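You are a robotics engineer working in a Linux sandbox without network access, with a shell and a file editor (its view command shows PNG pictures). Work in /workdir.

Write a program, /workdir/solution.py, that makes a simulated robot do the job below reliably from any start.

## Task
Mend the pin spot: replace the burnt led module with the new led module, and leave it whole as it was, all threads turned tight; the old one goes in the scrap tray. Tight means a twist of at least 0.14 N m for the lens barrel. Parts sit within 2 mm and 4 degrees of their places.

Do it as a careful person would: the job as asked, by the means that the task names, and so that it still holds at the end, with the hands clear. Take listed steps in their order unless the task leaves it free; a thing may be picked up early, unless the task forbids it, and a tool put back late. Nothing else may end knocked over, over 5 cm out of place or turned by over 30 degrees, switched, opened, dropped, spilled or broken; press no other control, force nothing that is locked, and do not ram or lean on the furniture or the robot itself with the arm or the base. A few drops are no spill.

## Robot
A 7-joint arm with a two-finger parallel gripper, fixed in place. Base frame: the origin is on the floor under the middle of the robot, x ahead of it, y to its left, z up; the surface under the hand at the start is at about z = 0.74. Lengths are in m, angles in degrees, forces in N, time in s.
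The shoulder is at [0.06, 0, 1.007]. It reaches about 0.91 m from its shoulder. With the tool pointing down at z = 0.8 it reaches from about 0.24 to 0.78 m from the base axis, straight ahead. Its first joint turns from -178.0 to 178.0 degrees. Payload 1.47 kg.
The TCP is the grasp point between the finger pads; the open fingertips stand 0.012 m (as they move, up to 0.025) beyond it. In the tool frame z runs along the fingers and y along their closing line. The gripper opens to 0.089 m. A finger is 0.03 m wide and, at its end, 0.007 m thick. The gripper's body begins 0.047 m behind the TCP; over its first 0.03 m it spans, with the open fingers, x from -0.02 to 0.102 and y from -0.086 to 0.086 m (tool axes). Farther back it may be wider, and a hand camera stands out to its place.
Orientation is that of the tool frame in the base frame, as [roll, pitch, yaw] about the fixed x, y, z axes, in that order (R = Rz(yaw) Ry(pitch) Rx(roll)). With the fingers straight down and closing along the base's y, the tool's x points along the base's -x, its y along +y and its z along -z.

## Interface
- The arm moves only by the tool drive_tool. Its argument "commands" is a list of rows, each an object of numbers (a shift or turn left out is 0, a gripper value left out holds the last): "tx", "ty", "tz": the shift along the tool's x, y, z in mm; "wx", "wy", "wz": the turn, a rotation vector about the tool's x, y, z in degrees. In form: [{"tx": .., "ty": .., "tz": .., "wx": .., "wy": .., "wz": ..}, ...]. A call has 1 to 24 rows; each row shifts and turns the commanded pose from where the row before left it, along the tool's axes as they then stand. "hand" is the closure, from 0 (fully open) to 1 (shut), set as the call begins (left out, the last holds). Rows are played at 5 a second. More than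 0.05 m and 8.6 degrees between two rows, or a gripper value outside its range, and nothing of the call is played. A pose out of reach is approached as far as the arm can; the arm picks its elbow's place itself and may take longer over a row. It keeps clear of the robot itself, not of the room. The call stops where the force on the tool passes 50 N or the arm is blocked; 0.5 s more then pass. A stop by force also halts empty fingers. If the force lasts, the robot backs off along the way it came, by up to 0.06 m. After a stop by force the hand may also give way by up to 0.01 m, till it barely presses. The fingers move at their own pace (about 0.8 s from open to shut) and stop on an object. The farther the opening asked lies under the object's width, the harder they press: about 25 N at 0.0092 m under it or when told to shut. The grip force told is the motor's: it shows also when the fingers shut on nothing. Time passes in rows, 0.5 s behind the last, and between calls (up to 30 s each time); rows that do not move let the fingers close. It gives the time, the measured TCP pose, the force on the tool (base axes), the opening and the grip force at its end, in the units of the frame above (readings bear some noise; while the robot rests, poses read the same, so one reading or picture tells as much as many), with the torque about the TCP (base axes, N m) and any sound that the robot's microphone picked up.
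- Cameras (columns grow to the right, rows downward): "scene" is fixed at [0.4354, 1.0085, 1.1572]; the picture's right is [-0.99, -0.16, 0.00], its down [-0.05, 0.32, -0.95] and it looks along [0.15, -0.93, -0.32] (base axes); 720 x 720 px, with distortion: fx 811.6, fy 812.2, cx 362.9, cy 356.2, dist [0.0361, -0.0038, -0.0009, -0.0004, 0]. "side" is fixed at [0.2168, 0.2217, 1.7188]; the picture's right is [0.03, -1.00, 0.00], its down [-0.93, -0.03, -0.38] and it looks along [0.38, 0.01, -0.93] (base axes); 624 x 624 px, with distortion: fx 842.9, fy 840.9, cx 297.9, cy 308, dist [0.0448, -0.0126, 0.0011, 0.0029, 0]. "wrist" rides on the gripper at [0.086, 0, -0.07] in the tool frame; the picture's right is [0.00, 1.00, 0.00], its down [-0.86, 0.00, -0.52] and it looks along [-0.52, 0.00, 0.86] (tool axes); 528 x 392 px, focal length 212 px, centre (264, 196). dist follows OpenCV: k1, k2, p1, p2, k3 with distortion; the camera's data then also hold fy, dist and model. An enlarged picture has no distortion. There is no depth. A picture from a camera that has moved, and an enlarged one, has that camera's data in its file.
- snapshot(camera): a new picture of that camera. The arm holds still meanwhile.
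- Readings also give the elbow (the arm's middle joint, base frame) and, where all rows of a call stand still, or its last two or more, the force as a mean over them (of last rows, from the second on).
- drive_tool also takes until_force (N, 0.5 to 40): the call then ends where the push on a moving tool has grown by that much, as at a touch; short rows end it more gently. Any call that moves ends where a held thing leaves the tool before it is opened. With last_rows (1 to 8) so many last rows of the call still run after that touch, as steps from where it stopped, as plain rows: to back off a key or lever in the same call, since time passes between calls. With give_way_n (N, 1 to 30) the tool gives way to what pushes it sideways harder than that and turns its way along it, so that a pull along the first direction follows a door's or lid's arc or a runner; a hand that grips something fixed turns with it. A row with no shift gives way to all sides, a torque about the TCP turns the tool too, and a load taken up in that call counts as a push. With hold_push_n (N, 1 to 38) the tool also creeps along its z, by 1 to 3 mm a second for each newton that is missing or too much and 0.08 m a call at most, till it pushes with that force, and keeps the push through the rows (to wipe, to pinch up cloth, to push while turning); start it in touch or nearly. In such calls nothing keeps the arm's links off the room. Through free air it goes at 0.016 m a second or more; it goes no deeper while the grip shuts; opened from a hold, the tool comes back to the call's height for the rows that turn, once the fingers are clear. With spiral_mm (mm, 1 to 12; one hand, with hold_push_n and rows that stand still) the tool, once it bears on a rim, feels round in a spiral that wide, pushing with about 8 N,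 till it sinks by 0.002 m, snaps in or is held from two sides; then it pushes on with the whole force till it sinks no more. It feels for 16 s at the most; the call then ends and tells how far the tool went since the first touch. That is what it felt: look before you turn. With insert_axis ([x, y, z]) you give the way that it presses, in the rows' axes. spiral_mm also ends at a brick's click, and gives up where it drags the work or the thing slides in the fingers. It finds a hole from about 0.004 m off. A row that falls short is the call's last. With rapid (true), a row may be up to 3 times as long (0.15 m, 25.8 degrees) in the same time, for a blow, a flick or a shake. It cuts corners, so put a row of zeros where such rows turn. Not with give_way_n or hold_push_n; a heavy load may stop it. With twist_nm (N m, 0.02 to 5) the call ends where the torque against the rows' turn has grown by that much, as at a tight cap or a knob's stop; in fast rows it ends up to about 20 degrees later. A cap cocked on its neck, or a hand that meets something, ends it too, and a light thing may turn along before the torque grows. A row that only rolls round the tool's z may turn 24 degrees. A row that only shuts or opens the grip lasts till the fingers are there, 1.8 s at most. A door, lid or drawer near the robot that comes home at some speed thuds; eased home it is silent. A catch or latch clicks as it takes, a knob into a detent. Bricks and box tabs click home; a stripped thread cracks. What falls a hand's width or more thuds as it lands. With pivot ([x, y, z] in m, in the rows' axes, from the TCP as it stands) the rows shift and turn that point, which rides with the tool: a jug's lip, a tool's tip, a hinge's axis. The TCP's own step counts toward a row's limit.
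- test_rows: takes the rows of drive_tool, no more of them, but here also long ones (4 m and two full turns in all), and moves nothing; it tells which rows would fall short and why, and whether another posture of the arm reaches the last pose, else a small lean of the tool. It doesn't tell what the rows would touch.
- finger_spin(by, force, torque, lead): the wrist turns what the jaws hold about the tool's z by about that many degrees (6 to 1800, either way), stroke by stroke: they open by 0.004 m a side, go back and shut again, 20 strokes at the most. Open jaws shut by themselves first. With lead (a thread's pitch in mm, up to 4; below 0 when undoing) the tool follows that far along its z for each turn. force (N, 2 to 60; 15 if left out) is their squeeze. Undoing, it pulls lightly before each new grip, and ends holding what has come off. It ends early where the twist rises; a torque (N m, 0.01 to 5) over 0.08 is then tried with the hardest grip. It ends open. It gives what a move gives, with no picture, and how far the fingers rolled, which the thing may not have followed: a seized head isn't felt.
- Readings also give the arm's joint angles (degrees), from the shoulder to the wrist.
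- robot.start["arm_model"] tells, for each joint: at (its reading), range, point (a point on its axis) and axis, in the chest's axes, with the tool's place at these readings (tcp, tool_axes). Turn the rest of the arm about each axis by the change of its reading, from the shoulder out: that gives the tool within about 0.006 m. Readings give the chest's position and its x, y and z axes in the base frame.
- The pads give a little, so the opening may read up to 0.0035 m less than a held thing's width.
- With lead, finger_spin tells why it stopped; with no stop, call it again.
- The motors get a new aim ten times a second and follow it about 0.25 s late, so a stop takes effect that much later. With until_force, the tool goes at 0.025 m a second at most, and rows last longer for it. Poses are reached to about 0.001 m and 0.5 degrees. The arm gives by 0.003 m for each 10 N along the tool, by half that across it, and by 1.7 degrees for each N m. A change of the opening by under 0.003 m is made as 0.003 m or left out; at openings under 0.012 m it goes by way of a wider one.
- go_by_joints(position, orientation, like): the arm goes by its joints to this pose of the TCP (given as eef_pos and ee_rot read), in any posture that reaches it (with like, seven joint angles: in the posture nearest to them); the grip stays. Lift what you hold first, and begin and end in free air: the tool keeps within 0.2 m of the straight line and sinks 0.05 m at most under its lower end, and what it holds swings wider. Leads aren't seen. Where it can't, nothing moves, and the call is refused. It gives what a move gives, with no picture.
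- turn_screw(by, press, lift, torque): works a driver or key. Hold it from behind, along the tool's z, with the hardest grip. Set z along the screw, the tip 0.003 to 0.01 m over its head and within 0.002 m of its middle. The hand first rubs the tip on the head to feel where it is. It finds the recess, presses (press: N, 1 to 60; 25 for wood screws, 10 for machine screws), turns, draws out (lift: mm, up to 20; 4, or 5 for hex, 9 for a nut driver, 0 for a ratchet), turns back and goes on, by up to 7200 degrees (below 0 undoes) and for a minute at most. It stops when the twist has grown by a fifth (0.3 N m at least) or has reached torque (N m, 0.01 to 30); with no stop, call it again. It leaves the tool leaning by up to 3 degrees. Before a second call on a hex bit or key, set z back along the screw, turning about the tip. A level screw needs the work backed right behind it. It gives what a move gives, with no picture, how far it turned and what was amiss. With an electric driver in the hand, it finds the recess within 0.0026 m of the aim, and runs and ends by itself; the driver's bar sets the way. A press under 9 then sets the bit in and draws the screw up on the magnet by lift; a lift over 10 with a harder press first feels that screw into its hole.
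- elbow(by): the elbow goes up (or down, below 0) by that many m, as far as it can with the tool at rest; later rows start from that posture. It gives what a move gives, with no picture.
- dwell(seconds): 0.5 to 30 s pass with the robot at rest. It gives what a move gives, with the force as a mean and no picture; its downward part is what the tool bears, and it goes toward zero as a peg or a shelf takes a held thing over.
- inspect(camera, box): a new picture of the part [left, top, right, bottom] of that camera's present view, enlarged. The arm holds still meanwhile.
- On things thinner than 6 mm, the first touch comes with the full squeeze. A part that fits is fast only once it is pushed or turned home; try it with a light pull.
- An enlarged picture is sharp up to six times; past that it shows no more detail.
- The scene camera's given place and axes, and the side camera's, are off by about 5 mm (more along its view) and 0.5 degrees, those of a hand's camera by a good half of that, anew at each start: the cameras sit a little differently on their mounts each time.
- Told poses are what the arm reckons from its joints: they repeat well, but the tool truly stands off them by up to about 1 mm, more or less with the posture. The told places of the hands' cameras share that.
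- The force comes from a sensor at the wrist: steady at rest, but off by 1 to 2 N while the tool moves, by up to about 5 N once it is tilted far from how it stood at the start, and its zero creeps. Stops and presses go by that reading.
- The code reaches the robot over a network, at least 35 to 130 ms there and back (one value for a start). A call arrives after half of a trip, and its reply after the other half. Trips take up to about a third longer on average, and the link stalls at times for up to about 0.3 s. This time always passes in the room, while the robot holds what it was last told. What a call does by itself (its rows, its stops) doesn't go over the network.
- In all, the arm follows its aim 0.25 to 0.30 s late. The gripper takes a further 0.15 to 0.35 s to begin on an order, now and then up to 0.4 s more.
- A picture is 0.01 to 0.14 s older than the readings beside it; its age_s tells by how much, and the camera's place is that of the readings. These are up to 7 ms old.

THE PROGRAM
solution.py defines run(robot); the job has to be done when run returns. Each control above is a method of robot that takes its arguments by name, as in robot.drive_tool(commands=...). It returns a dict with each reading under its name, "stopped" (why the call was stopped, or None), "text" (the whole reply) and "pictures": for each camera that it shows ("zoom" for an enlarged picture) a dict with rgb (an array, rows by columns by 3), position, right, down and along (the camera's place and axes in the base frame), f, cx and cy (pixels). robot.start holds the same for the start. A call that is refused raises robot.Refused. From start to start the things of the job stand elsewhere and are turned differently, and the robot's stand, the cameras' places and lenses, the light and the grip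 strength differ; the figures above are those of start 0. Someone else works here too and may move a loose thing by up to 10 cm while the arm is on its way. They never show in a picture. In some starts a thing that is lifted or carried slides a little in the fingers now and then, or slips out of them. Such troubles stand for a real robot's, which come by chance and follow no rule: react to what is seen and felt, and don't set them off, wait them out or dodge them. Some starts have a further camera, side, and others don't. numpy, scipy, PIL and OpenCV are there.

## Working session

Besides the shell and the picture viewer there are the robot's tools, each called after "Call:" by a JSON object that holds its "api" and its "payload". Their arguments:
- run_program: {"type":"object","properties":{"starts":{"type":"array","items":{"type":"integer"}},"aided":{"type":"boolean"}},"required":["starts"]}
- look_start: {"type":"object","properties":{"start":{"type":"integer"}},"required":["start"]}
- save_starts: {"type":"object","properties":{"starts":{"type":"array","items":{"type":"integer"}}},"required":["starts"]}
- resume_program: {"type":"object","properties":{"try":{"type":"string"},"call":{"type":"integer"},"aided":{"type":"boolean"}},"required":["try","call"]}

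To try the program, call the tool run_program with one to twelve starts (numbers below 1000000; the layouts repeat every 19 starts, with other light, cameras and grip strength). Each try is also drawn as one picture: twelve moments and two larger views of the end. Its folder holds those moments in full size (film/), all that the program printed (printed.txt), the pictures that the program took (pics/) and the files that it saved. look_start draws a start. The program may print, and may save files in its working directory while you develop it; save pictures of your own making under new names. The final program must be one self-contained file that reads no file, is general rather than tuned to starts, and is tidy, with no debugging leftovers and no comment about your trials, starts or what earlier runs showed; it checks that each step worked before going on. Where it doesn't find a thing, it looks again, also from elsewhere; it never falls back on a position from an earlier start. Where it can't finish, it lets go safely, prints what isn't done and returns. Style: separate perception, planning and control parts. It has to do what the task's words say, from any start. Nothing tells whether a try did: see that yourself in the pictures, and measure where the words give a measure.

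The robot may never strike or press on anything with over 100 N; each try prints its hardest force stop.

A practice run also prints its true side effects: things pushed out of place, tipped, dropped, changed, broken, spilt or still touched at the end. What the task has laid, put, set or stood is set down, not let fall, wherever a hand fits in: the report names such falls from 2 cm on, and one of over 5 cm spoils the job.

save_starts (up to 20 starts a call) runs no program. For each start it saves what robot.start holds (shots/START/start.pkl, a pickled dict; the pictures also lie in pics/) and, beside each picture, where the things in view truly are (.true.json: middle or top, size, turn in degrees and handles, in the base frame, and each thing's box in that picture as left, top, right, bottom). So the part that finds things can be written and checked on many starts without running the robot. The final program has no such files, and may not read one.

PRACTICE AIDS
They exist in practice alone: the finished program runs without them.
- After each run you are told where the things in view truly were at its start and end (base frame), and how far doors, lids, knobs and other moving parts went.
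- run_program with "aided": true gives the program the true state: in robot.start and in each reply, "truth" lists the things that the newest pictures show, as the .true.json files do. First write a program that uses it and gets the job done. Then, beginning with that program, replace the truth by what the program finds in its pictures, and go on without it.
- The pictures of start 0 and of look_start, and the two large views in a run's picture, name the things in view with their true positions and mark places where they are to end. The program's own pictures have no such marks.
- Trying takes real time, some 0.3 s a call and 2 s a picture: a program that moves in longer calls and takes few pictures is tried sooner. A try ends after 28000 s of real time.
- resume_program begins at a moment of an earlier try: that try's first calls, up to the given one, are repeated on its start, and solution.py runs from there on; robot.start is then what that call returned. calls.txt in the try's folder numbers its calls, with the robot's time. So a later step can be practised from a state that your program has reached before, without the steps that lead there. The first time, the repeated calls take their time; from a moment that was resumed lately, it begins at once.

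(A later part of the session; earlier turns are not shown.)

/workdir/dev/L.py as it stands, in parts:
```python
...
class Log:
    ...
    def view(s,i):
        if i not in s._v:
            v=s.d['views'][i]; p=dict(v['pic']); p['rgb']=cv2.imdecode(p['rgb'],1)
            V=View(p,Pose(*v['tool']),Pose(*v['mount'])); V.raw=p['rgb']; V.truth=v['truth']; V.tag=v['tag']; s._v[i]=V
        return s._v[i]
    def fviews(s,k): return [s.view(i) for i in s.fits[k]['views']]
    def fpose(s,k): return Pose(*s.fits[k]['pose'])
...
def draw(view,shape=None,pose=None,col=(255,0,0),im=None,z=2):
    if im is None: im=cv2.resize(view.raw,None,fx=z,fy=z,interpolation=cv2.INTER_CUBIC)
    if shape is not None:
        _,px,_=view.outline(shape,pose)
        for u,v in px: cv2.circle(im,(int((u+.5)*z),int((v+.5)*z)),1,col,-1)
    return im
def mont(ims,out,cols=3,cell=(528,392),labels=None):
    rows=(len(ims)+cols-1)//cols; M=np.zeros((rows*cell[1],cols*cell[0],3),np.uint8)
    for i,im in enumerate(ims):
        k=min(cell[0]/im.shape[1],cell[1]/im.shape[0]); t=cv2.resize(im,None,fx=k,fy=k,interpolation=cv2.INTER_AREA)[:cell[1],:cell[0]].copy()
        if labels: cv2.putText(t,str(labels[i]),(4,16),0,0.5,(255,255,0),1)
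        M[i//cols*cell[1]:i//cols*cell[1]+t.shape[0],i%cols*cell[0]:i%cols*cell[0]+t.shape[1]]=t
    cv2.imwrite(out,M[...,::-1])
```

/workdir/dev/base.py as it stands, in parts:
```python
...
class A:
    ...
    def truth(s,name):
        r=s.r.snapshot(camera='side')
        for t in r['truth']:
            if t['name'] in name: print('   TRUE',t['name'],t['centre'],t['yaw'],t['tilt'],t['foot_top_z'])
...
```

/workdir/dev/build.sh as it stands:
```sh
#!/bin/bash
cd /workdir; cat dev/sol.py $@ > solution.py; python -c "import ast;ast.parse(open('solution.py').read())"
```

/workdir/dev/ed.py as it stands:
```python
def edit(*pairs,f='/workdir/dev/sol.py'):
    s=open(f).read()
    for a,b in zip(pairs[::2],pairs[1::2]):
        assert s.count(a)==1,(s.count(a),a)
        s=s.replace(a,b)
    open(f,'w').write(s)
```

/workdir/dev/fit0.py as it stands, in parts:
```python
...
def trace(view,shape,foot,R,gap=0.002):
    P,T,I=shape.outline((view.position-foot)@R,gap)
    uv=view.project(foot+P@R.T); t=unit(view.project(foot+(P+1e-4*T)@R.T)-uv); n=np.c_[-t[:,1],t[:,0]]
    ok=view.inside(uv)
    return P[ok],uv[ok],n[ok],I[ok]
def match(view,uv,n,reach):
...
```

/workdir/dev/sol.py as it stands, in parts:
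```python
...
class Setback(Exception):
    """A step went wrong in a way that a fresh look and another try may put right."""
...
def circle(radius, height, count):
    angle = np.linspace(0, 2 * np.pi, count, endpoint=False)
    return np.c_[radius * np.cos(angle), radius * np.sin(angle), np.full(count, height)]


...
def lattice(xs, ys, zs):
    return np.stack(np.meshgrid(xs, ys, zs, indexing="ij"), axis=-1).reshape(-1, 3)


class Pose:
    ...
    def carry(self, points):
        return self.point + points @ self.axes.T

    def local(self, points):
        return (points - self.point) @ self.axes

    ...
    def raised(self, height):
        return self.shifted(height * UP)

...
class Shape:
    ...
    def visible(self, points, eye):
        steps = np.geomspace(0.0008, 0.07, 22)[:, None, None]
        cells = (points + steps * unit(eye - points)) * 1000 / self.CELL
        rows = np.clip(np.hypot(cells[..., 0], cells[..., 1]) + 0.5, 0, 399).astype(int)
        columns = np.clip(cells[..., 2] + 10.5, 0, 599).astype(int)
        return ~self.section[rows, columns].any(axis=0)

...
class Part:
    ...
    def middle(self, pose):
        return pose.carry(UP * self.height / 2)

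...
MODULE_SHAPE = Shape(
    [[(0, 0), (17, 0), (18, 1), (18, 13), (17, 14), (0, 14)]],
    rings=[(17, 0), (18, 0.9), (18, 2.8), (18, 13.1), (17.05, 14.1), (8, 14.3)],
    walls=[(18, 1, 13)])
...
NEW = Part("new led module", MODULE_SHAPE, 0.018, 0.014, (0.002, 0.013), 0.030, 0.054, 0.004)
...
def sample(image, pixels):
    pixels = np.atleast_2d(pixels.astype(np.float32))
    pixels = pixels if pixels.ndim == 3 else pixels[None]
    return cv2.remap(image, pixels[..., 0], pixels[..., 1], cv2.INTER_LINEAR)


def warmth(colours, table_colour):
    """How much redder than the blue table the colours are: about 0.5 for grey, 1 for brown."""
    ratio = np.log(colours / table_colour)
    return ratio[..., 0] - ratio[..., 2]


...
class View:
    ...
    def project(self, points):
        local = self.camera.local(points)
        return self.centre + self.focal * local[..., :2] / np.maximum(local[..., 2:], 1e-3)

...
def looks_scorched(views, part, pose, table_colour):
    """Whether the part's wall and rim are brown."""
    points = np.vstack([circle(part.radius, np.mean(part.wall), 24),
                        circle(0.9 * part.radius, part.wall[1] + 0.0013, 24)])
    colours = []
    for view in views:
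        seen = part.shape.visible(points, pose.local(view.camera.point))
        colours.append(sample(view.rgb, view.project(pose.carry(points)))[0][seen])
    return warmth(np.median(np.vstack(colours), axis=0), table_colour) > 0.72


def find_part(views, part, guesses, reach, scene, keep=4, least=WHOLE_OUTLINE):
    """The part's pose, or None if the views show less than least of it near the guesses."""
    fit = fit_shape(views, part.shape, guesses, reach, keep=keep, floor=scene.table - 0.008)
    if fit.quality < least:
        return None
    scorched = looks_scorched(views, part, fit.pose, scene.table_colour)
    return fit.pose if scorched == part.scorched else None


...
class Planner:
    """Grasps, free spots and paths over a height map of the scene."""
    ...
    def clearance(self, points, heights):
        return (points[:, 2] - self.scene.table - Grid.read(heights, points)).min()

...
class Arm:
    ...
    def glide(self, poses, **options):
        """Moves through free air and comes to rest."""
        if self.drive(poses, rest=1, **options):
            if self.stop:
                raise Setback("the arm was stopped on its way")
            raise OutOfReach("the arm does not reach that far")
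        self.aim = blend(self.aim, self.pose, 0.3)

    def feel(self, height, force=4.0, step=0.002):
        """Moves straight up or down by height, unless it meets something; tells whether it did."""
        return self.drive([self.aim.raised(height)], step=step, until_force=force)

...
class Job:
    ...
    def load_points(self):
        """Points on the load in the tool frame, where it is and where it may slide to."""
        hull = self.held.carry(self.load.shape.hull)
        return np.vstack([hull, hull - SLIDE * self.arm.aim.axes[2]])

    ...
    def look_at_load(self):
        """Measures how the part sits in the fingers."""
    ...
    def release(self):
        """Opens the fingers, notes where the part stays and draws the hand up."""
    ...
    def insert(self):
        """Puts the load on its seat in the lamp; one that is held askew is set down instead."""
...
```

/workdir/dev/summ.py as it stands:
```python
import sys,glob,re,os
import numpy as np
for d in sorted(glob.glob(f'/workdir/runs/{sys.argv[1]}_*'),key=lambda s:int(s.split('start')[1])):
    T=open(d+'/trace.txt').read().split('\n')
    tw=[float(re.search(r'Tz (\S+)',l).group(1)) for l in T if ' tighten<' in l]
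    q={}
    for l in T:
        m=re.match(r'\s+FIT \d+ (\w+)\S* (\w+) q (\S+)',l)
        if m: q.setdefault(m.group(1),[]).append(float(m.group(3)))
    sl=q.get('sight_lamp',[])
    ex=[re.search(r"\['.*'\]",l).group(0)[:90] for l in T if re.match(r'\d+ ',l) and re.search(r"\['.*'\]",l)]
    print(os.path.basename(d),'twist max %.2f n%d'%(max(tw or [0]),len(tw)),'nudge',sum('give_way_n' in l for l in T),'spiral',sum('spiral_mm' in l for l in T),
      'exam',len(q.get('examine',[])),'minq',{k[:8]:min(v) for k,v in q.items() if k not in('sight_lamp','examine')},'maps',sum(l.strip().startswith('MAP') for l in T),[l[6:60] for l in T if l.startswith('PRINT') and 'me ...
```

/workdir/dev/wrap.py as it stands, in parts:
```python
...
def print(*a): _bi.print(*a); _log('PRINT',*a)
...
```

```bash
cd /workdir; grep -E 'FIT|MAP|PRINT|TRUE burnt|drag' runs/036_start71/trace.txt | sed 's/ J \[.*//; s/ off .*//' | cut -c1-150 | awk '/drag/{p=1} p' | head -30; grep -E 'look_at_load|TRUE refl' runs/037_start73/trace.txt | cut -c1-150; cd dev; python - <<'E'
from L import *
l=Log('036_start71'); ims=[];lab=[]
ks=[k for k,f in enumerate(l.fits) if np.hypot(*(f['guesses'][0][0][:2]-[0.68,-0.02]))<0.04]
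for k in ks[-3:]:
    for v in l.fviews(k): ims.append(draw(v,MODULE_SHAPE,l.fpose(k))); lab.append(f"{k} {l.fits[k]['q']:.2f}")
mont(ims,'/tmp/m.png',cols=3,cell=(420,312),labels=lab)
E
```

```text
51 follow_route<travel<drag 4 {'hand': 1.0} 396.5 [0.6857, -0.0359, 0.8273] [-180.0, 15.0, 157.2] F [-0.4, 0.2, -0.1] Tz 0.01 w 0.0 22.7  
52 drag<pick<scrap_burnt_module 20 {'until_force': 2} 400.0 [0.6859, -0.0363, 0.8026] [-180.0, 15.0, 157.2] F [-0.4, 0.4, 0.5] Tz 0.01 w 0.0 22.8 stop
53 drag<pick<scrap_burnt_module 16 {'hold_push_n': 3} 403.8 [0.6671, -0.0027, 0.7979] [-180.0, 15.1, 157.2] F [-0.3, 0.3, 1.4] Tz 0.01 w 0.0 22.6  
      TRUE burnt led module [0.675, -0.016, 0.758] foot 0.733 yaw 127.0 tilt 90
54 drag<pick<scrap_burnt_module 4 {'until_force': 8} 405.2 [0.6673, -0.0025, 0.8135] [-180.0, 15.1, 157.2] F [-0.3, 0.1, -0.1] Tz 0.01 w 0.0 22.3  
PRINT Trying again: the burnt led module had to be drawn clear first.
   MAP 2 lamp [0.59 0.1  0.74] tray [ 0.615 -0.065  0.74 ] parts ['new', 'reflector', 'mounted', 'lens'] strays [[[0.74, -0.6]], [[0.72, -0.45], [0.9,
   FIT 7 examine<search<locate MODULE_SHAPE q 0.48 [0.5868 0.1014 0.8056] tilt 171.5
   FIT 8 examine<search<locate MODULE_SHAPE q 0.60 [ 0.6702 -0.0203  0.7567] tilt 90.4
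   FIT 9 examine<search<locate MODULE_SHAPE q 0.63 [ 0.6707 -0.0203  0.7563] tilt 90.2
   FIT 10 examine<search<locate MODULE_SHAPE q 0.39 [ 0.6225 -0.1025  0.7521] tilt 67.5
   FIT 11 examine<search<locate MODULE_SHAPE q 0.37 [ 0.5848 -0.0841  0.7526] tilt 71.3
   FIT 12 examine<search<locate MODULE_SHAPE q 0.33 [ 0.6019 -0.006   0.7637] tilt 117.8
   FIT 13 examine<search<locate MODULE_SHAPE q 0.21 [0.7158 0.1188 0.7614] tilt 121.0
   FIT 14 examine<search<locate MODULE_SHAPE q 0.35 [0.6069 0.0513 0.7496] tilt 71.7
   FIT 15 examine<search<locate MODULE_SHAPE q 0.27 [0.6107 0.1281 0.7784] tilt 127.1
   MAP 3 lamp [0.59 0.1  0.74] tray [ 0.62  -0.065  0.74 ] parts ['new', 'reflector', 'mounted', 'lens'] strays [[[0.68, -0.02], [0.3, -0.6], [0.69, 0
   FIT 16 examine<search<locate MODULE_SHAPE q 0.65 [ 0.6697 -0.0201  0.7572] tilt 90.4
   FIT 17 examine<search<locate MODULE_SHAPE q 0.21 [ 0.3039 -0.589   0.7954] tilt 117.1
   FIT 18 examine<search<locate MODULE_SHAPE q 0.00 [0.2087 0.8299 0.7567] tilt 117.9
   FIT 19 examine<search<locate MODULE_SHAPE q 0.48 [0.5867 0.1011 0.805 ] tilt 173.0
   FIT 20 examine<search<locate MODULE_SHAPE q 0.61 [ 0.6701 -0.0202  0.7575] tilt 90.4
   FIT 21 examine<search<locate MODULE_SHAPE q 0.69 [ 0.6698 -0.0205  0.7583] tilt 90.4
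   FIT 22 examine<search<locate MODULE_SHAPE q 0.42 [ 0.6275 -0.1183  0.7631] tilt 121.2
   FIT 23 examine<search<locate MODULE_SHAPE q 0.42 [ 0.5931 -0.1024  0.7602] tilt 114.0
   FIT 24 examine<search<locate MODULE_SHAPE q 0.32 [0.6085 0.0004 0.7488] tilt 68.8
   FIT 25 examine<search<locate MODULE_SHAPE q 0.20 [0.7176 0.1159 0.7598] tilt 121.7
   FIT 26 examine<search<locate MODULE_SHAPE q 0.33 [0.5865 0.0532 0.7558] tilt 71.7
   FIT 27 examine<search<locate MODULE_SHAPE q 0.23 [0.6117 0.1244 0.771 ] tilt 123.3
   FIT 28 examine<search<locate MODULE_SHAPE q 0.27 [0.5275 0.1134 0.7532] tilt 105.9
      TRUE reflector cup [0.434, 0.179, 0.762] foot 0.731 yaw 178.0 tilt 90
      TRUE reflector cup [0.435, 0.179, 0.762] foot 0.73 yaw 176.0 tilt 90
      TRUE reflector cup [0.435, 0.179, 0.774] foot 0.743 yaw 176.0 tilt 90
      TRUE reflector cup [0.434, 0.179, 0.841] foot 0.81 yaw 176.0 tilt 90
   FIT 6 look_at_load<lift_clear<pick CUP_SHAPE q 0.74 [0.4334 0.1651 0.8403] tilt 89.4 off [ 0.9 -0.5 -1.3] rel [-13.1   0.1  13.2]
      TRUE reflector cup [0.393, 0.351, 0.792] foot 0.76 yaw -73.0 tilt 90
      TRUE reflector cup [0.387, 0.373, 0.787] foot 0.755 yaw -59.0 tilt 90
      TRUE reflector cup [0.34, 0.344, 0.785] foot 0.754 yaw -59.0 tilt 90
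   FIT 7 look_at_load<set_down<park CUP_SHAPE q 0.68 [0.3516 0.3506 0.7839] tilt 89.6 off [ 0.1 -0.  -0.1] rel [-13.2   0.1  13.2]
      TRUE reflector cup [0.34, 0.345, 0.783] foot 0.752 yaw -58.0 tilt 91
      TRUE reflector cup [0.34, 0.345, 0.761] foot 0.73 yaw -58.0 tilt 91
      TRUE reflector cup [0.341, 0.345, 0.761] foot 0.73 yaw -59.0 tilt 90
      TRUE reflector cup [0.34, 0.345, 0.773] foot 0.742 yaw -59.0 tilt 90
      TRUE reflector cup [0.34, 0.345, 0.785] foot 0.754 yaw -59.0 tilt 90
   FIT 9 look_at_load<lift_clear<pick CUP_SHAPE q 0.68 [0.3517 0.3516 0.7846] tilt 90.1 off [ 0.3  0.2 -0.5] rel [ 9.9  0.1 28.9]
      TRUE reflector cup [0.4, 0.429, 0.916] foot 0.885 yaw -38.0 tilt 90
      TRUE reflector cup [0.392, 0.419, 0.903] foot 0.877 yaw -80.0 tilt 28
      TRUE reflector cup [0.325, 0.331, 0.774] foot 0.761 yaw -104.0 tilt 0
   FIT 10 look_at_load<set_down<park CUP_SHAPE q 0.71 [0.3245 0.3302 0.7604] tilt 0.5 off [-0.4 -0.3 -0.3] rel [ 9.6  0.1 29.3]
      TRUE reflector cup [0.325, 0.331, 0.773] foot 0.76 yaw -104.0 tilt 0
      TRUE reflector cup [0.325, 0.332, 0.753] foot 0.74 yaw -104.0 tilt 0
```

View /tmp/m.png

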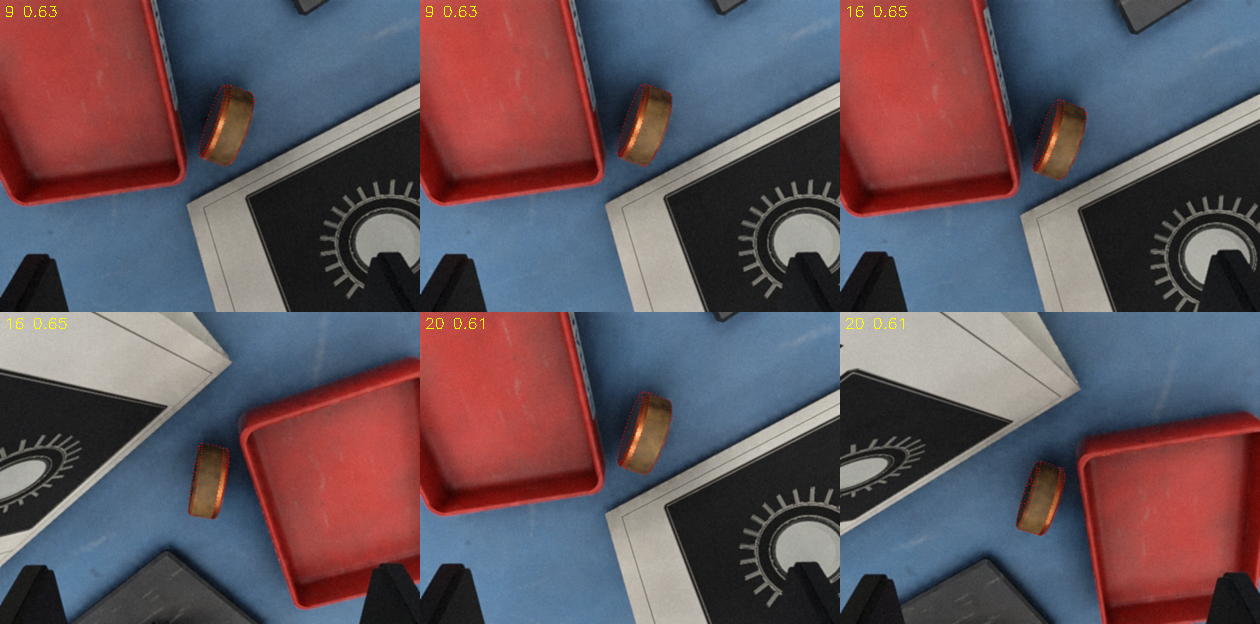

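```bash
cd /workdir/dev; cat > /tmp/w.py <<'E'
import sys,glob,os
sys.path.insert(0,'/workdir/dev')
from L import *
from multiprocessing import Pool
def one(d):
    out=[]
    try: l=Log(os.path.basename(d))
    except Exception: return out
    if not l.d.get('maps'): return out
    v0=l.view(l.d['maps'][0]['views'][0]); near=lattice(np.arange(0.35,0.7,0.01),np.arange(-0.3,0.5,0.01),0.74)
    tc=np.median(sample(v0.rgb,v0.project(near))[0],axis=0)
    for k,f in enumerate(l.fits):
        if f['shape']!='MODULE_SHAPE' or f['q']<0.55 or f['tag'].startswith('look_at_load'): continue
        vs=l.fviews(k); pose=l.fpose(k); mid=NEW.middle(pose); who=None
        for n in ('burnt led module','new led module'):
            t=vs[-1].truth.get(n)
            if t and np.linalg.norm(np.array(t['centre'])-mid)<0.005: who=n[:3]; tt=t['tilt']
        if not who: continue
        w=[]
        for pts in (np.vstack([circle(.018,.0075,24),circle(.0162,.0143,24)]),circle(.018,.0075,24)):
            c=np.vstack([sample(v.rgb,v.project(pose.carry(pts)))[0][MODULE_SHAPE.visible(pts,pose.local(v.camera.point))] for v in vs])
            w.append(float(warmth(np.median(c,axis=0),tc)) if len(c) else np.nan)
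        out.append((who,tt,pose.tilt,*w,os.path.basename(d),k))
    return out
R=sum(Pool(4).map(one,sorted(glob.glob('/workdir/runs/0[23][0-9]_*'))),[])
for who in ('bur','new'):
    for lo,hi in ((0,30),(30,150),(150,181)):
        r=[x for x in R if x[0]==who and lo<=x[1]<hi]
        if r:
            a=np.array([x[3:5] for x in r]); print(who,lo,hi,len(r),'both',np.round(np.nanpercentile(a[:,0],[0,5,50,95,100]),2),'wall',np.round(np.nanpercentile(a[:,1],[0,5,50,95,100]),2),'flipped fits',sum(abs(x[1]-x[2])>90 for x in r))
E
python /tmp/w.py
```

```text
bur 0 30 116 both [0.9  0.92 1.   1.11 1.12] wall [0.86 1.01 1.46 1.6  1.72] flipped fits 0
bur 30 150 17 both [0.55 0.58 0.76 1.   1.05] wall [0.96 0.97 1.06 1.14 1.18] flipped fits 0
bur 150 181 9 both [0.88 0.91 1.53 1.62 1.62] wall [0.88 0.91 1.53 1.62 1.62] flipped fits 0
new 0 30 132 both [0.41 0.44 0.48 0.5  0.54] wall [0.31 0.36 0.4  0.49 0.51] flipped fits 0
new 30 150 5 both [0.35 0.36 0.39 0.43 0.43] wall [0.46 0.46 0.48 0.5  0.51] flipped fits 0
new 150 181 4 both [0.35 0.35 0.37 0.38 0.38] wall [0.35 0.35 0.37 0.38 0.38] flipped fits 0
```

```bash
cd /workdir/dev; python - <<'E'
from ed import edit
edit('''    """Whether the part's wall and rim are brown."""
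    points = np.vstack([circle(part.radius, np.mean(part.wall), 24),
                        circle(0.9 * part.radius, part.wall[1] + 0.0013, 24)])
    colours = []
    for view in views:
        seen = part.shape.visible(points, pose.local(view.camera.point))
        colours.append(sample(view.rgb, view.project(pose.carry(points)))[0][seen])
    return warmth(np.median(np.vstack(colours), axis=0), table_colour) > 0.72
''','''    """Whether the part's wall is brown."""
    points, colours = circle(part.radius, np.mean(part.wall), 24), []
    for view in views:
        seen = part.shape.visible(points, pose.local(view.camera.point))
        colours.extend(sample(view.rgb, view.project(pose.carry(points)))[0][seen])
    return bool(colours) and warmth(np.median(colours, axis=0), table_colour) > 0.7
''',
'''    scorched = looks_scorched(views, part, fit.pose, scene.table_colour)
    return fit.pose if scorched == part.scorched else None
''','''    if part.shape is MODULE_SHAPE:      # only the colour tells the two modules apart
        if looks_scorched(views, part, fit.pose, scene.table_colour) != part.scorched:
            return None
    return fit.pose
''')
E
cd ..; dev/build.sh dev/wrap.py dev/resume2.py
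```

```text
(no output)
```

Call:
{"api": "resume_program", "payload": {"try": "035_start71", "call": 165, "aided": true}}

```text
start 71: the program ran to its end; ended at 719 s after 208 calls; force stops 0; side effects: none; picture: runs/038_start71/film.png
truly, at the start (base frame, m): new led module middle [0.443, -0.032, 0.747], turned 29.0 degrees; reflector cup middle [0.59, 0.1, 0.817], turned -90.0 degrees; mounted lens middle [0.59, 0.1, 0.834], turned -90.0 degrees; lens barrel middle [0.59, 0.1, 0.819], turned -90.0 degrees; burnt led module middle [0.59, 0.1, 0.801], turned -90.0 degrees; scrap top [0.616, -0.062, 0.744], turned 156.0 degrees; pin spot body middle [0.59, 0.1, 0.769], turned -90.0 degrees
truly, at the end (base frame, m): new led module middle [0.443, -0.032, 0.747], turned 29.0 degrees; reflector cup middle [0.505, 0.24, 0.753], turned -96.0 degrees; mounted lens middle [0.604, 0.246, 0.75], turned -83.0 degrees; lens barrel middle [0.445, 0.105, 0.768], turned 37.0 degrees; burnt led module middle [0.615, -0.064, 0.751], turned -103.0 degrees; scrap top [0.615, -0.063, 0.744], turned 156.0 degrees; pin spot body middle [0.59, 0.1, 0.769], turned -90.0 degrees; scrap tray middle [0.615, -0.063, 0.752], turned 156.0 degrees
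Trying again: the burnt led module had to be drawn clear first.
Trying again: the burnt led module had to be drawn clear first.
Trying again: the burnt led module had to be drawn clear first.
done
```

```bash
cd /workdir; cp dev/sol.py dev/sol_v4.py; dev/build.sh dev/wrap.py; cat > dev/loadcheck.py <<'E'
import sys,glob,re,numpy as np
# error of each look at the load against the truth, slides, and forces while travelling
H={'MODULE':0.014,'CUP_SH':0.026,'LENS_S':0.02,'BARREL':0.056}
worst=[]
for d in sorted(glob.glob(f'/workdir/runs/{sys.argv[1]}_*')):
    tr={}
    for l in open(d+'/trace.txt'):
        m=re.match(r'\s+TRUE (.*?) \[(.*?)\] foot \S+ yaw \S+ tilt (\S+)',l)
        if m: tr[m.group(1)]=(np.array(m.group(2).split(','),float),float(m.group(3)))
        m=re.match(r'\s+FIT (\d+) look_at_load<(\w+)\S* (\w+) q (\S+) \[(.*?)\] tilt (\S+) off \[(.*?)\]',l)
        if m:
            p=np.array(m.group(5).split(),float); off=np.array(m.group(7).split(),float); tilt=float(m.group(6))
            e=min(np.linalg.norm(c-p-[0,0,H[m.group(3)[:6]]/2]) for c,t in tr.values())*1000 if tilt<10 else 0
            worst.append((float(m.group(4)),e))
            if np.linalg.norm(off)>3 or e>2.5 or float(m.group(4))<0.55: print(d[14:],m.group(1),m.group(2),m.group(3)[:6],'q',m.group(4),'tilt',tilt,'off',off,'err %.1f'%e)
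        m=re.match(r'(\d+) ((?:follow_route|lift_clear)\S*).* F \[(.*?)\]',l)
        if m and np.linalg.norm(np.array(m.group(3).split(','),float))>6: print(d[14:],'FORCE',m.group(1),m.group(2),m.group(3))
w=np.array(worst); print(len(w),'min q',w[:,0].min(),'max err %.1f'%w[:,1].max())
E
```

```text
(no output)
```

Call:
{"api": "run_program", "payload": {"starts": [75,76,77,78,79,80,81,82,83,84,85,86], "aided": true}}

```text
start 75: the program ran to its end; ended at 479 s after 298 calls; force stops 0; side effects: none; picture: runs/039_start75/film.png
truly, at the start (base frame, m): new led module middle [0.695, 0.184, 0.747], turned -40.0 degrees; reflector cup middle [0.64, 0.3, 0.817], turned -90.0 degrees; mounted lens middle [0.64, 0.3, 0.834], turned -90.0 degrees; lens barrel middle [0.64, 0.3, 0.819], turned -90.0 degrees; burnt led module middle [0.64, 0.3, 0.801], turned -90.0 degrees; scrap top [0.686, 0.032, 0.744], turned -108.0 degrees; scrap tray middle [0.686, 0.032, 0.752], turned -108.0 degrees
truly, at the end (base frame, m): new led module middle [0.64, 0.3, 0.801], turned -39.0 degrees; reflector cup middle [0.64, 0.3, 0.817], turned -89.0 degrees; mounted lens middle [0.64, 0.3, 0.834], turned -90.0 degrees; lens barrel middle [0.64, 0.3, 0.819], turned 29.0 degrees; burnt led module middle [0.689, 0.031, 0.751], turned -85.0 degrees; scrap top [0.686, 0.032, 0.744], turned -108.0 degrees; scrap tray middle [0.686, 0.032, 0.752], turned -108.0 degrees
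The pin spot is mended and the burnt led module is in the scrap tray.

start 76: the program ran to its end; ended at 469 s after 298 calls; force stops 0; side effects: none; picture: runs/039_start76/film.png
truly, at the start (base frame, m): new led module middle [0.529, 0.096, 0.747], turned -49.0 degrees; reflector cup middle [0.59, 0.3, 0.817], turned -90.0 degrees; mounted lens middle [0.59, 0.3, 0.834], turned -90.0 degrees; lens barrel middle [0.59, 0.3, 0.819], turned -90.0 degrees; burnt led module middle [0.59, 0.3, 0.801], turned -90.0 degrees; scrap top [0.658, 0.006, 0.744], turned -106.0 degrees; scrap tray middle [0.658, 0.006, 0.752], turned -106.0 degrees
truly, at the end (base frame, m): new led module middle [0.59, 0.301, 0.801], turned -41.0 degrees; reflector cup middle [0.59, 0.3, 0.817], turned -89.0 degrees; mounted lens middle [0.59, 0.301, 0.834], turned -90.0 degrees; lens barrel middle [0.59, 0.3, 0.819], turned 24.0 degrees; burnt led module middle [0.661, 0.001, 0.751], turned -80.0 degrees; scrap top [0.658, 0.006, 0.744], turned -106.0 degrees; scrap tray middle [0.658, 0.006, 0.752], turned -106.0 degrees
The pin spot is mended and the burnt led module is in the scrap tray.

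start 77: the program ran to its end; ended at 449 s after 295 calls; force stops 0; side effects: none; picture: runs/039_start77/film.png
truly, at the start (base frame, m): new led module middle [0.583, -0.032, 0.747], turned 159.0 degrees; reflector cup middle [0.64, 0.15, 0.817], turned -90.0 degrees; mounted lens middle [0.64, 0.15, 0.834], turned -90.0 degrees; lens barrel middle [0.64, 0.15, 0.819], turned -90.0 degrees; burnt led module middle [0.64, 0.15, 0.801], turned -90.0 degrees; scrap top [0.709, -0.035, 0.744], turned -96.0 degrees; pin spot body middle [0.64, 0.15, 0.769], turned -90.0 degrees
truly, at the end (base frame, m): new led module middle [0.64, 0.151, 0.801], turned 158.0 degrees; reflector cup middle [0.64, 0.151, 0.817], turned -90.0 degrees; mounted lens middle [0.64, 0.151, 0.834], turned -90.0 degrees; lens barrel middle [0.64, 0.15, 0.819], turned -87.0 degrees; burnt led module middle [0.709, -0.039, 0.751], turned -78.0 degrees; scrap top [0.709, -0.035, 0.744], turned -96.0 degrees; pin spot body middle [0.64, 0.15, 0.769], turned -90.0 degrees; scrap tray middle [0.709, -0.035, 0.752], turned -96.0 degrees
The pin spot is mended and the burnt led module is in the scrap tray.

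start 78: the program ran to its end; ended at 473 s after 293 calls; force stops 0; side effects: none; picture: runs/039_start78/film.png
truly, at the start (base frame, m): new led module middle [0.508, -0.077, 0.747], turned 150.0 degrees; reflector cup middle [0.64, 0.15, 0.817], turned -90.0 degrees; mounted lens middle [0.64, 0.15, 0.834], turned -90.0 degrees; lens barrel middle [0.64, 0.15, 0.819], turned -90.0 degrees; burnt led module middle [0.64, 0.15, 0.801], turned -90.0 degrees; scrap top [0.639, -0.045, 0.744], turned -93.0 degrees; pin spot body middle [0.64, 0.15, 0.769], turned -90.0 degrees; scrap tray middle [0.639, -0.045, 0.752], turned -93.0 degrees
truly, at the end (base frame, m): new led module middle [0.639, 0.15, 0.801], turned 154.0 degrees; reflector cup middle [0.64, 0.151, 0.817], turned -90.0 degrees; mounted lens middle [0.64, 0.15, 0.834], turned -89.0 degrees; lens barrel middle [0.64, 0.15, 0.819], turned -89.0 degrees; burnt led module middle [0.64, -0.048, 0.751], turned -79.0 degrees; scrap top [0.639, -0.045, 0.744], turned -93.0 degrees; scrap tray middle [0.639, -0.045, 0.752], turned -93.0 degrees; pin spot body middle [0.64, 0.15, 0.769], turned -90.0 degrees
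The pin spot is mended and the burnt led module is in the scrap tray.

start 79: the program ran to its end; ended at 463 s after 294 calls; force stops 0; side effects: none; picture: runs/039_start79/film.png
truly, at the start (base frame, m): new led module middle [0.459, 0.063, 0.747], turned 155.0 degrees; reflector cup middle [0.64, 0.2, 0.817], turned -90.0 degrees; mounted lens middle [0.64, 0.2, 0.834], turned -90.0 degrees; lens barrel middle [0.64, 0.2, 0.819], turned -90.0 degrees; burnt led module middle [0.64, 0.2, 0.801], turned -90.0 degrees; scrap top [0.632, -0.043, 0.744], turned -171.0 degrees; scrap tray middle [0.632, -0.043, 0.752], turned -171.0 degrees
truly, at the end (base frame, m): new led module middle [0.639, 0.2, 0.801], turned 155.0 degrees; reflector cup middle [0.64, 0.201, 0.817], turned -86.0 degrees; mounted lens middle [0.64, 0.201, 0.834], turned -75.0 degrees; lens barrel middle [0.64, 0.2, 0.819], turned -88.0 degrees; burnt led module middle [0.63, -0.044, 0.751], turned -104.0 degrees; scrap top [0.632, -0.043, 0.744], turned -171.0 degrees; scrap tray middle [0.632, -0.043, 0.752], turned -171.0 degrees; pin spot body middle [0.64, 0.2, 0.769], turned -90.0 degrees
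The pin spot is mended and the burnt led module is in the scrap tray.

start 80: the program ran to its end; ended at 495 s after 305 calls; force stops 0; side effects: none; picture: runs/039_start80/film.png
truly, at the start (base frame, m): new led module middle [0.653, -0.012, 0.747], turned -17.0 degrees; reflector cup middle [0.69, 0.25, 0.817], turned -90.0 degrees; mounted lens middle [0.69, 0.25, 0.834], turned -90.0 degrees; lens barrel middle [0.69, 0.25, 0.819], turned -90.0 degrees; burnt led module middle [0.69, 0.25, 0.801], turned -90.0 degrees; scrap top [0.729, 0.094, 0.744], turned 25.0 degrees; pin spot body middle [0.69, 0.25, 0.769], turned -90.0 degrees
truly, at the end (base frame, m): new led module middle [0.69, 0.25, 0.801], turned -25.0 degrees; reflector cup middle [0.69, 0.25, 0.817], turned -99.0 degrees; mounted lens middle [0.69, 0.251, 0.834], turned -84.0 degrees; lens barrel middle [0.69, 0.25, 0.819], turned -95.0 degrees; burnt led module middle [0.729, 0.091, 0.751], turned -84.0 degrees; scrap top [0.729, 0.094, 0.744], turned 25.0 degrees
The pin spot is mended and the burnt led module is in the scrap tray.

start 81: the program ran to its end; ended at 498 s after 299 calls; force stops 0; side effects: none; picture: runs/039_start81/film.png
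truly, at the start (base frame, m): new led module middle [0.574, 0.075, 0.747], turned -130.0 degrees; reflector cup middle [0.69, 0.25, 0.817], turned -90.0 degrees; mounted lens middle [0.69, 0.25, 0.834], turned -90.0 degrees; lens barrel middle [0.69, 0.25, 0.819], turned -90.0 degrees; burnt led module middle [0.69, 0.25, 0.801], turned -90.0 degrees; scrap top [0.701, 0.091, 0.744], turned -73.0 degrees; scrap tray middle [0.701, 0.091, 0.752], turned -73.0 degrees; pin spot body middle [0.69, 0.25, 0.769], turned -90.0 degrees
truly, at the end (base frame, m): new led module middle [0.69, 0.25, 0.801], turned -138.0 degrees; reflector cup middle [0.689, 0.251, 0.817], turned -101.0 degrees; mounted lens middle [0.69, 0.251, 0.834], turned -93.0 degrees; lens barrel middle [0.69, 0.25, 0.819], turned 19.0 degrees; burnt led module middle [0.706, 0.091, 0.751], turned -179.0 degrees; scrap top [0.701, 0.091, 0.744], turned -73.0 degrees
The pin spot is mended and the burnt led module is in the scrap tray.

start 82: the program ran to its end; ended at 491 s after 304 calls; force stops 0; side effects: none; picture: runs/039_start82/film.png
truly, at the start (base frame, m): new led module middle [0.533, 0.09, 0.747], turned -78.0 degrees; reflector cup middle [0.64, 0.25, 0.817], turned -90.0 degrees; mounted lens middle [0.64, 0.25, 0.834], turned -90.0 degrees; lens barrel middle [0.64, 0.25, 0.819], turned -90.0 degrees; burnt led module middle [0.64, 0.25, 0.801], turned -90.0 degrees; scrap top [0.632, -0.018, 0.744], turned -92.0 degrees; pin spot body middle [0.64, 0.25, 0.769], turned -90.0 degrees; scrap tray middle [0.632, -0.018, 0.752], turned -92.0 degrees
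truly, at the end (base frame, m): new led module middle [0.64, 0.251, 0.801], turned -75.0 degrees; reflector cup middle [0.64, 0.251, 0.817], turned -91.0 degrees; mounted lens middle [0.641, 0.251, 0.834], turned -90.0 degrees; lens barrel middle [0.64, 0.25, 0.819], turned -89.0 degrees; burnt led module middle [0.623, -0.047, 0.751], turned -75.0 degrees; scrap top [0.632, -0.018, 0.744], turned -92.0 degrees; scrap tray middle [0.632, -0.018, 0.752], turned -92.0 degrees
The pin spot is mended and the burnt led module is in the scrap tray.

start 83: the program ran to its end; ended at 532 s after 327 calls; force stops 0; side effects: none; picture: runs/039_start83/film.png
truly, at the start (base frame, m): new led module middle [0.603, 0.174, 0.747], turned 126.0 degrees; reflector cup middle [0.59, 0.3, 0.817], turned -90.0 degrees; mounted lens middle [0.59, 0.3, 0.834], turned -90.0 degrees; lens barrel middle [0.59, 0.3, 0.819], turned -90.0 degrees; burnt led module middle [0.59, 0.3, 0.801], turned -90.0 degrees; scrap top [0.496, 0.003, 0.744], turned -178.0 degrees; pin spot body middle [0.59, 0.3, 0.769], turned -90.0 degrees; scrap tray middle [0.496, 0.003, 0.752], turned -178.0 degrees
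truly, at the end (base frame, m): new led module middle [0.59, 0.301, 0.801], turned 128.0 degrees; reflector cup middle [0.59, 0.301, 0.817], turned -79.0 degrees; mounted lens middle [0.59, 0.301, 0.834], turned -90.0 degrees; lens barrel middle [0.59, 0.3, 0.819], turned 21.0 degrees; burnt led module middle [0.495, 0.0, 0.751], turned -109.0 degrees; scrap top [0.496, 0.003, 0.744], turned -178.0 degrees; scrap tray middle [0.496, 0.003, 0.752], turned -178.0 degrees
Trying again: the fingers did not close on the lens barrel.
The pin spot is mended and the burnt led module is in the scrap tray.

start 84: the program ran to its end; ended at 462 s after 288 calls; force stops 0; side effects: none; picture: runs/039_start84/film.png
truly, at the start (base frame, m): new led module middle [0.511, 0.068, 0.747], turned -105.0 degrees; reflector cup middle [0.59, 0.2, 0.817], turned -90.0 degrees; mounted lens middle [0.59, 0.2, 0.834], turned -90.0 degrees; lens barrel middle [0.59, 0.2, 0.819], turned -90.0 degrees; burnt led module middle [0.59, 0.2, 0.801], turned -90.0 degrees; scrap top [0.647, -0.039, 0.744], turned 71.0 degrees; pin spot body middle [0.59, 0.2, 0.769], turned -90.0 degrees; scrap tray middle [0.647, -0.039, 0.752], turned 71.0 degrees; pin spot leaflet middle [0.844, 0.117, 0.873], turned -84.0 degrees
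truly, at the end (base frame, m): new led module middle [0.59, 0.201, 0.801], turned -113.0 degrees; reflector cup middle [0.59, 0.201, 0.817], turned -100.0 degrees; mounted lens middle [0.59, 0.2, 0.834], turned -90.0 degrees; lens barrel middle [0.59, 0.2, 0.819], turned -98.0 degrees; burnt led module middle [0.644, -0.039, 0.751], turned -84.0 degrees; scrap top [0.647, -0.039, 0.744], turned 71.0 degrees; scrap tray middle [0.647, -0.039, 0.752], turned 71.0 degrees; pin spot body middle [0.59, 0.2, 0.769], turned -90.0 degrees
The pin spot is mended and the burnt led module is in the scrap tray.

start 85: the program ran to its end; ended at 471 s after 301 calls; force stops 0; side effects: none; picture: runs/039_start85/film.png
truly, at the start (base frame, m): new led module middle [0.434, 0.061, 0.747], turned -34.0 degrees; reflector cup middle [0.59, 0.25, 0.817], turned -90.0 degrees; mounted lens middle [0.59, 0.25, 0.834], turned -90.0 degrees; lens barrel middle [0.59, 0.25, 0.819], turned -90.0 degrees; burnt led module middle [0.59, 0.25, 0.801], turned -90.0 degrees; scrap top [0.612, -0.014, 0.744], turned -102.0 degrees; pin spot body middle [0.59, 0.25, 0.769], turned -90.0 degrees
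truly, at the end (base frame, m): new led module middle [0.584, 0.248, 0.801], turned -38.0 degrees; reflector cup middle [0.583, 0.248, 0.817], turned -89.0 degrees; mounted lens middle [0.583, 0.248, 0.834], turned -78.0 degrees; lens barrel middle [0.584, 0.248, 0.819], turned -114.0 degrees; burnt led module middle [0.61, -0.014, 0.751], turned -67.0 degrees; scrap top [0.612, -0.014, 0.744], turned -102.0 degrees; scrap tray middle [0.612, -0.014, 0.752], turned -102.0 degrees; pin spot body middle [0.584, 0.248, 0.769], turned -90.0 degrees
The pin spot is mended and the burnt led module is in the scrap tray.

start 86: the program ran to its end; ended at 479 s after 296 calls; force stops 0; side effects: none; picture: runs/039_start86/film.png
truly, at the start (base frame, m): new led module middle [0.444, -0.008, 0.747], turned -1.0 degrees; reflector cup middle [0.59, 0.15, 0.817], turned -90.0 degrees; mounted lens middle [0.59, 0.15, 0.834], turned -90.0 degrees; lens barrel middle [0.59, 0.15, 0.819], turned -90.0 degrees; burnt led module middle [0.59, 0.15, 0.801], turned -90.0 degrees; scrap top [0.579, -0.035, 0.744], turned -18.0 degrees; pin spot body middle [0.59, 0.15, 0.769], turned -90.0 degrees; scrap tray middle [0.579, -0.035, 0.752], turned -18.0 degrees
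truly, at the end (base frame, m): new led module middle [0.59, 0.151, 0.801], turned -4.0 degrees; reflector cup middle [0.59, 0.151, 0.817], turned -89.0 degrees; mounted lens middle [0.591, 0.15, 0.834], turned -90.0 degrees; lens barrel middle [0.59, 0.15, 0.819], turned -89.0 degrees; burnt led module middle [0.581, -0.039, 0.751], turned -130.0 degrees; scrap top [0.579, -0.035, 0.744], turned -18.0 degrees; scrap tray middle [0.579, -0.035, 0.752], turned -18.0 degrees; pin spot body middle [0.59, 0.15, 0.769], turned -90.0 degrees
The pin spot is mended and the burnt led module is in the scrap tray.
```

```bash
cd /workdir; python dev/summ.py 039 | cut -c1-210; python dev/loadcheck.py 039
```

```text
039_start75 twist max 0.40 n9 nudge 0 spiral 0 exam 0 minq {'calibrat': 0.75, 'check': 0.77, 'look_at_': 0.69} maps 10 []  
039_start76 twist max 0.31 n9 nudge 0 spiral 0 exam 0 minq {'calibrat': 0.7, 'check': 0.73, 'look_at_': 0.66} maps 10 []  
039_start77 twist max 0.57 n11 nudge 0 spiral 0 exam 0 minq {'calibrat': 0.7, 'check': 0.77, 'look_at_': 0.72} maps 10 []  
039_start78 twist max 0.77 n9 nudge 0 spiral 0 exam 0 minq {'calibrat': 0.68, 'check': 0.72, 'look_at_': 0.63} maps 10 []  
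039_start79 twist max 0.49 n10 nudge 0 spiral 0 exam 0 minq {'calibrat': 0.72, 'check': 0.77, 'look_at_': 0.68} maps 10 []  
039_start80 twist max 0.42 n7 nudge 0 spiral 0 exam 2 minq {'calibrat': 0.69, 'check': 0.04, 'look_at_': 0.64} maps 11 []  
039_start81 twist max 0.53 n10 nudge 0 spiral 0 exam 0 minq {'calibrat': 0.71, 'check': 0.77, 'look_at_': 0.7} maps 10 []  
039_start82 twist max 0.64 n13 nudge 0 spiral 0 exam 1 minq {'calibrat': 0.72, 'check': 0.1, 'look_at_': 0.66} maps 10 [] {"['out of reach, approached as far as the arm can: row 1']"} 
039_start83 twist max 0.34 n9 nudge 1 spiral 0 exam 3 minq {'calibrat': 0.73, 'check': 0.79, 'look_at_': 0.7} maps 11 ['Trying again: the fingers did not close on the lens ba'] {"['out of reach, approached as f
039_start84 twist max 0.34 n6 nudge 0 spiral 0 exam 0 minq {'calibrat': 0.69, 'check': 0.72, 'look_at_': 0.65} maps 10 []  
039_start85 twist max 0.62 n11 nudge 0 spiral 0 exam 0 minq {'calibrat': 0.7, 'check': 0.74, 'look_at_': 0.64} maps 10 [] {"['out of reach, approached as far as the arm can: row 1']"} 
039_start86 twist max 0.56 n9 nudge 0 spiral 0 exam 0 minq {'calibrat': 0.67, 'check': 0.7, 'look_at_': 0.65} maps 10 [] {"['out of reach, approached as far as the arm can: row 1']"} 
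039_start76 20 lift_clear MODULE q 0.73 tilt 0.6 off [ 0.6 -0.2 -0.3] err 2.8
039_start76 26 insert MODULE q 0.79 tilt 0.2 off [ 0.1 -0.1 -0.1] err 2.6
039_start79 38 insert LENS_S q 0.86 tilt 0.4 off [-0.2  0.2 -5. ] err 0.4
039_start81 20 lift_clear MODULE q 0.83 tilt 0.5 off [ 0.1 -0.8 -0.2] err 2.6
039_start85 8 lift_clear BARREL q 0.73 tilt 0.4 off [ -0.3  -0.2 -12.7] err 0.6
193 min q 0.63 max err 2.8
```

```bash
cd /workdir; n=$(grep -n 'TRUE pin spot body' runs/039_start85/trace.txt | sed -n 2p | cut -d: -f1); grep -c 'TRUE pin spot body' runs/039_start85/trace.txt; sed -n "$((n-9)),$((n+4))p" runs/039_start85/trace.txt | sed 's/ J \[.*//' | cut -c1-190; echo; for s in 78 82 77; do grep -E ' tighten<|turn_barrel<screw' runs/039_start$s/trace.txt | tail -13 | sed -E 's/.*\] \[[^]]*, ([-0-9.]+)\] F .* Tz ([-0-9.]+).*/\1:\2/' | tr '\n' ' '; echo; done
```

```text
2
64 follow_route<travel<pick 6 {'hand': 0.21} 119.8 [0.5901, 0.2491, 0.8768] [-179.8, -0.1, 95.0] F [0.3, -0.3, -0.3] Tz -0.01 w 0.07 0.1  
65 pick<take_apart 9 {'until_force': 5} 122.2 [0.5898, 0.2491, 0.8362] [-179.8, -0.1, 95.0] F [0.1, 0.0, 0.2] Tz -0.01 w 0.07 0.0  
66 pick<take_apart 1 {'hand': 0.62} 123.6 [0.5898, 0.2491, 0.8365] [-179.8, -0.1, 95.0] F [-0.5, -0.3, 0.1] Tz -0.01 w 0.0541 28.0  
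67 pick<take_apart 4 {'until_force': 6} 125.0 [0.5899, 0.2497, 0.849] [-179.9, -0.1, 95.0] F [-0.1, -0.3, 0.9] Tz -0.02 w 0.0541 19.1  
68 lift_clear<pick<take_apart 5  126.6 [0.5903, 0.2494, 0.907] [-179.8, -0.1, 95.0] F [0.1, -0.2, -1.0] Tz -0.02 w 0.0537 28.4  
      TRUE reflector cup [0.588, 0.249, 0.819] foot 0.802 yaw -87.0 tilt 8
      TRUE mounted lens [0.59, 0.249, 0.836] foot 0.822 yaw -86.0 tilt 8
      TRUE lens barrel [0.59, 0.25, 0.883] foot 0.855 yaw -89.0 tilt 0
      TRUE burnt led module [0.584, 0.248, 0.801] foot 0.794 yaw -88.0 tilt 0
      TRUE pin spot body [0.584, 0.248, 0.769] foot 0.74 yaw -90.0 tilt 0
   FIT 8 look_at_load<lift_clear<pick BARREL_SHAPE q 0.73 [0.5903 0.25   0.8545] tilt 0.4 off [ -0.3  -0.2 -12.7] rel [ 0.6  0.2 52.5]
70 lift_clear<pick<take_apart 2  127.8 [0.5901, 0.2497, 0.9201] [-179.8, -0.1, 95.0] F [-0.3, -0.3, -0.9] Tz -0.02 w 0.0537 28.3  
      TRUE lens barrel [0.59, 0.25, 0.896] foot 0.868 yaw -89.0 tilt 0
   FIT 9 look_at_load<lift_clear<pick BARREL_SHAPE q 0.74 [0.59   0.2501 0.8675] tilt 0.3 off [-0.  -0.2 -0.1] rel [ 0.3  0.1 52.6]

174.4:0.02 54.3:0.03 174.6:0.01 66.2:-0.19 175.1:0.0 173.9:0.2 172.7:0.23 171.0:0.23 169.6:0.23 167.9:0.24 166.5:0.25 164.9:0.23 164.5:0.77 
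-176.2:0.01 -177.5:0.21 -178.9:0.23 179.5:0.24 178.1:0.25 176.7:0.26 175.1:0.27 173.7:0.26 171.8:0.13 170.6:0.14 169.1:0.26 167.6:0.24 166.9:0.64 
174.5:0.01 66.5:-0.15 175.0:0.04 173.8:0.18 172.4:0.2 170.8:0.22 169.4:0.22 167.9:0.25 166.5:0.25 164.9:0.26 163.6:0.25 162.1:0.23 160.8:0.57 
```

```bash
cd /workdir/dev; python - <<'E'
from ed import edit
edit('''        if arm.feel(0.012, force=6, step=0.003) and (arm.feel(0.008, force=6) or arm.force[2] < -6):
            self.release()
''','''        if not self.lift_clear():
            arm.feel(tool.point[2] - arm.aim.point[2], force=3)
            self.release()
''',
'''            raise Setback(f"the {part.name} did not lift")
        self.lift_clear()

    def lift_clear(self):
        """Raises the load straight up until it is seen to hang clear of what it stood in."""
        arm, planner = self.arm, Planner(self.scene)
        for _ in range(3):
            lift = 0.012 - planner.clearance(arm.aim.carry(self.load_points()), planner.close)
            if lift < 0.003:
                return
            arm.glide([arm.aim.raised(lift)], step=0.015)
            self.look_at_load()
''','''            raise Setback(f"the {part.name} did not lift")

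    def lift_clear(self):
        """Draws the load gently up until it is seen to hang clear; tells whether it came."""
        arm, planner, resisted = self.arm, Planner(self.scene), False
        for _ in range(4):
            lift = 0.012 - planner.clearance(arm.aim.carry(self.load_points()), planner.close)
            if lift < 0.003:
                break
            arm.feel(lift, force=6, step=0.004)
            if resisted and (arm.stop or arm.force[2] < -6):
                return False
            resisted = bool(arm.stop)
            if not resisted:
                self.look_at_load()
        return True
''',
"for angle in np.arange(1.5, 45, 1.5):","for angle in np.arange(0.6, 45, 0.6):")
E
cd ..; dev/build.sh dev/wrap.py
```

```text
(no output)
```

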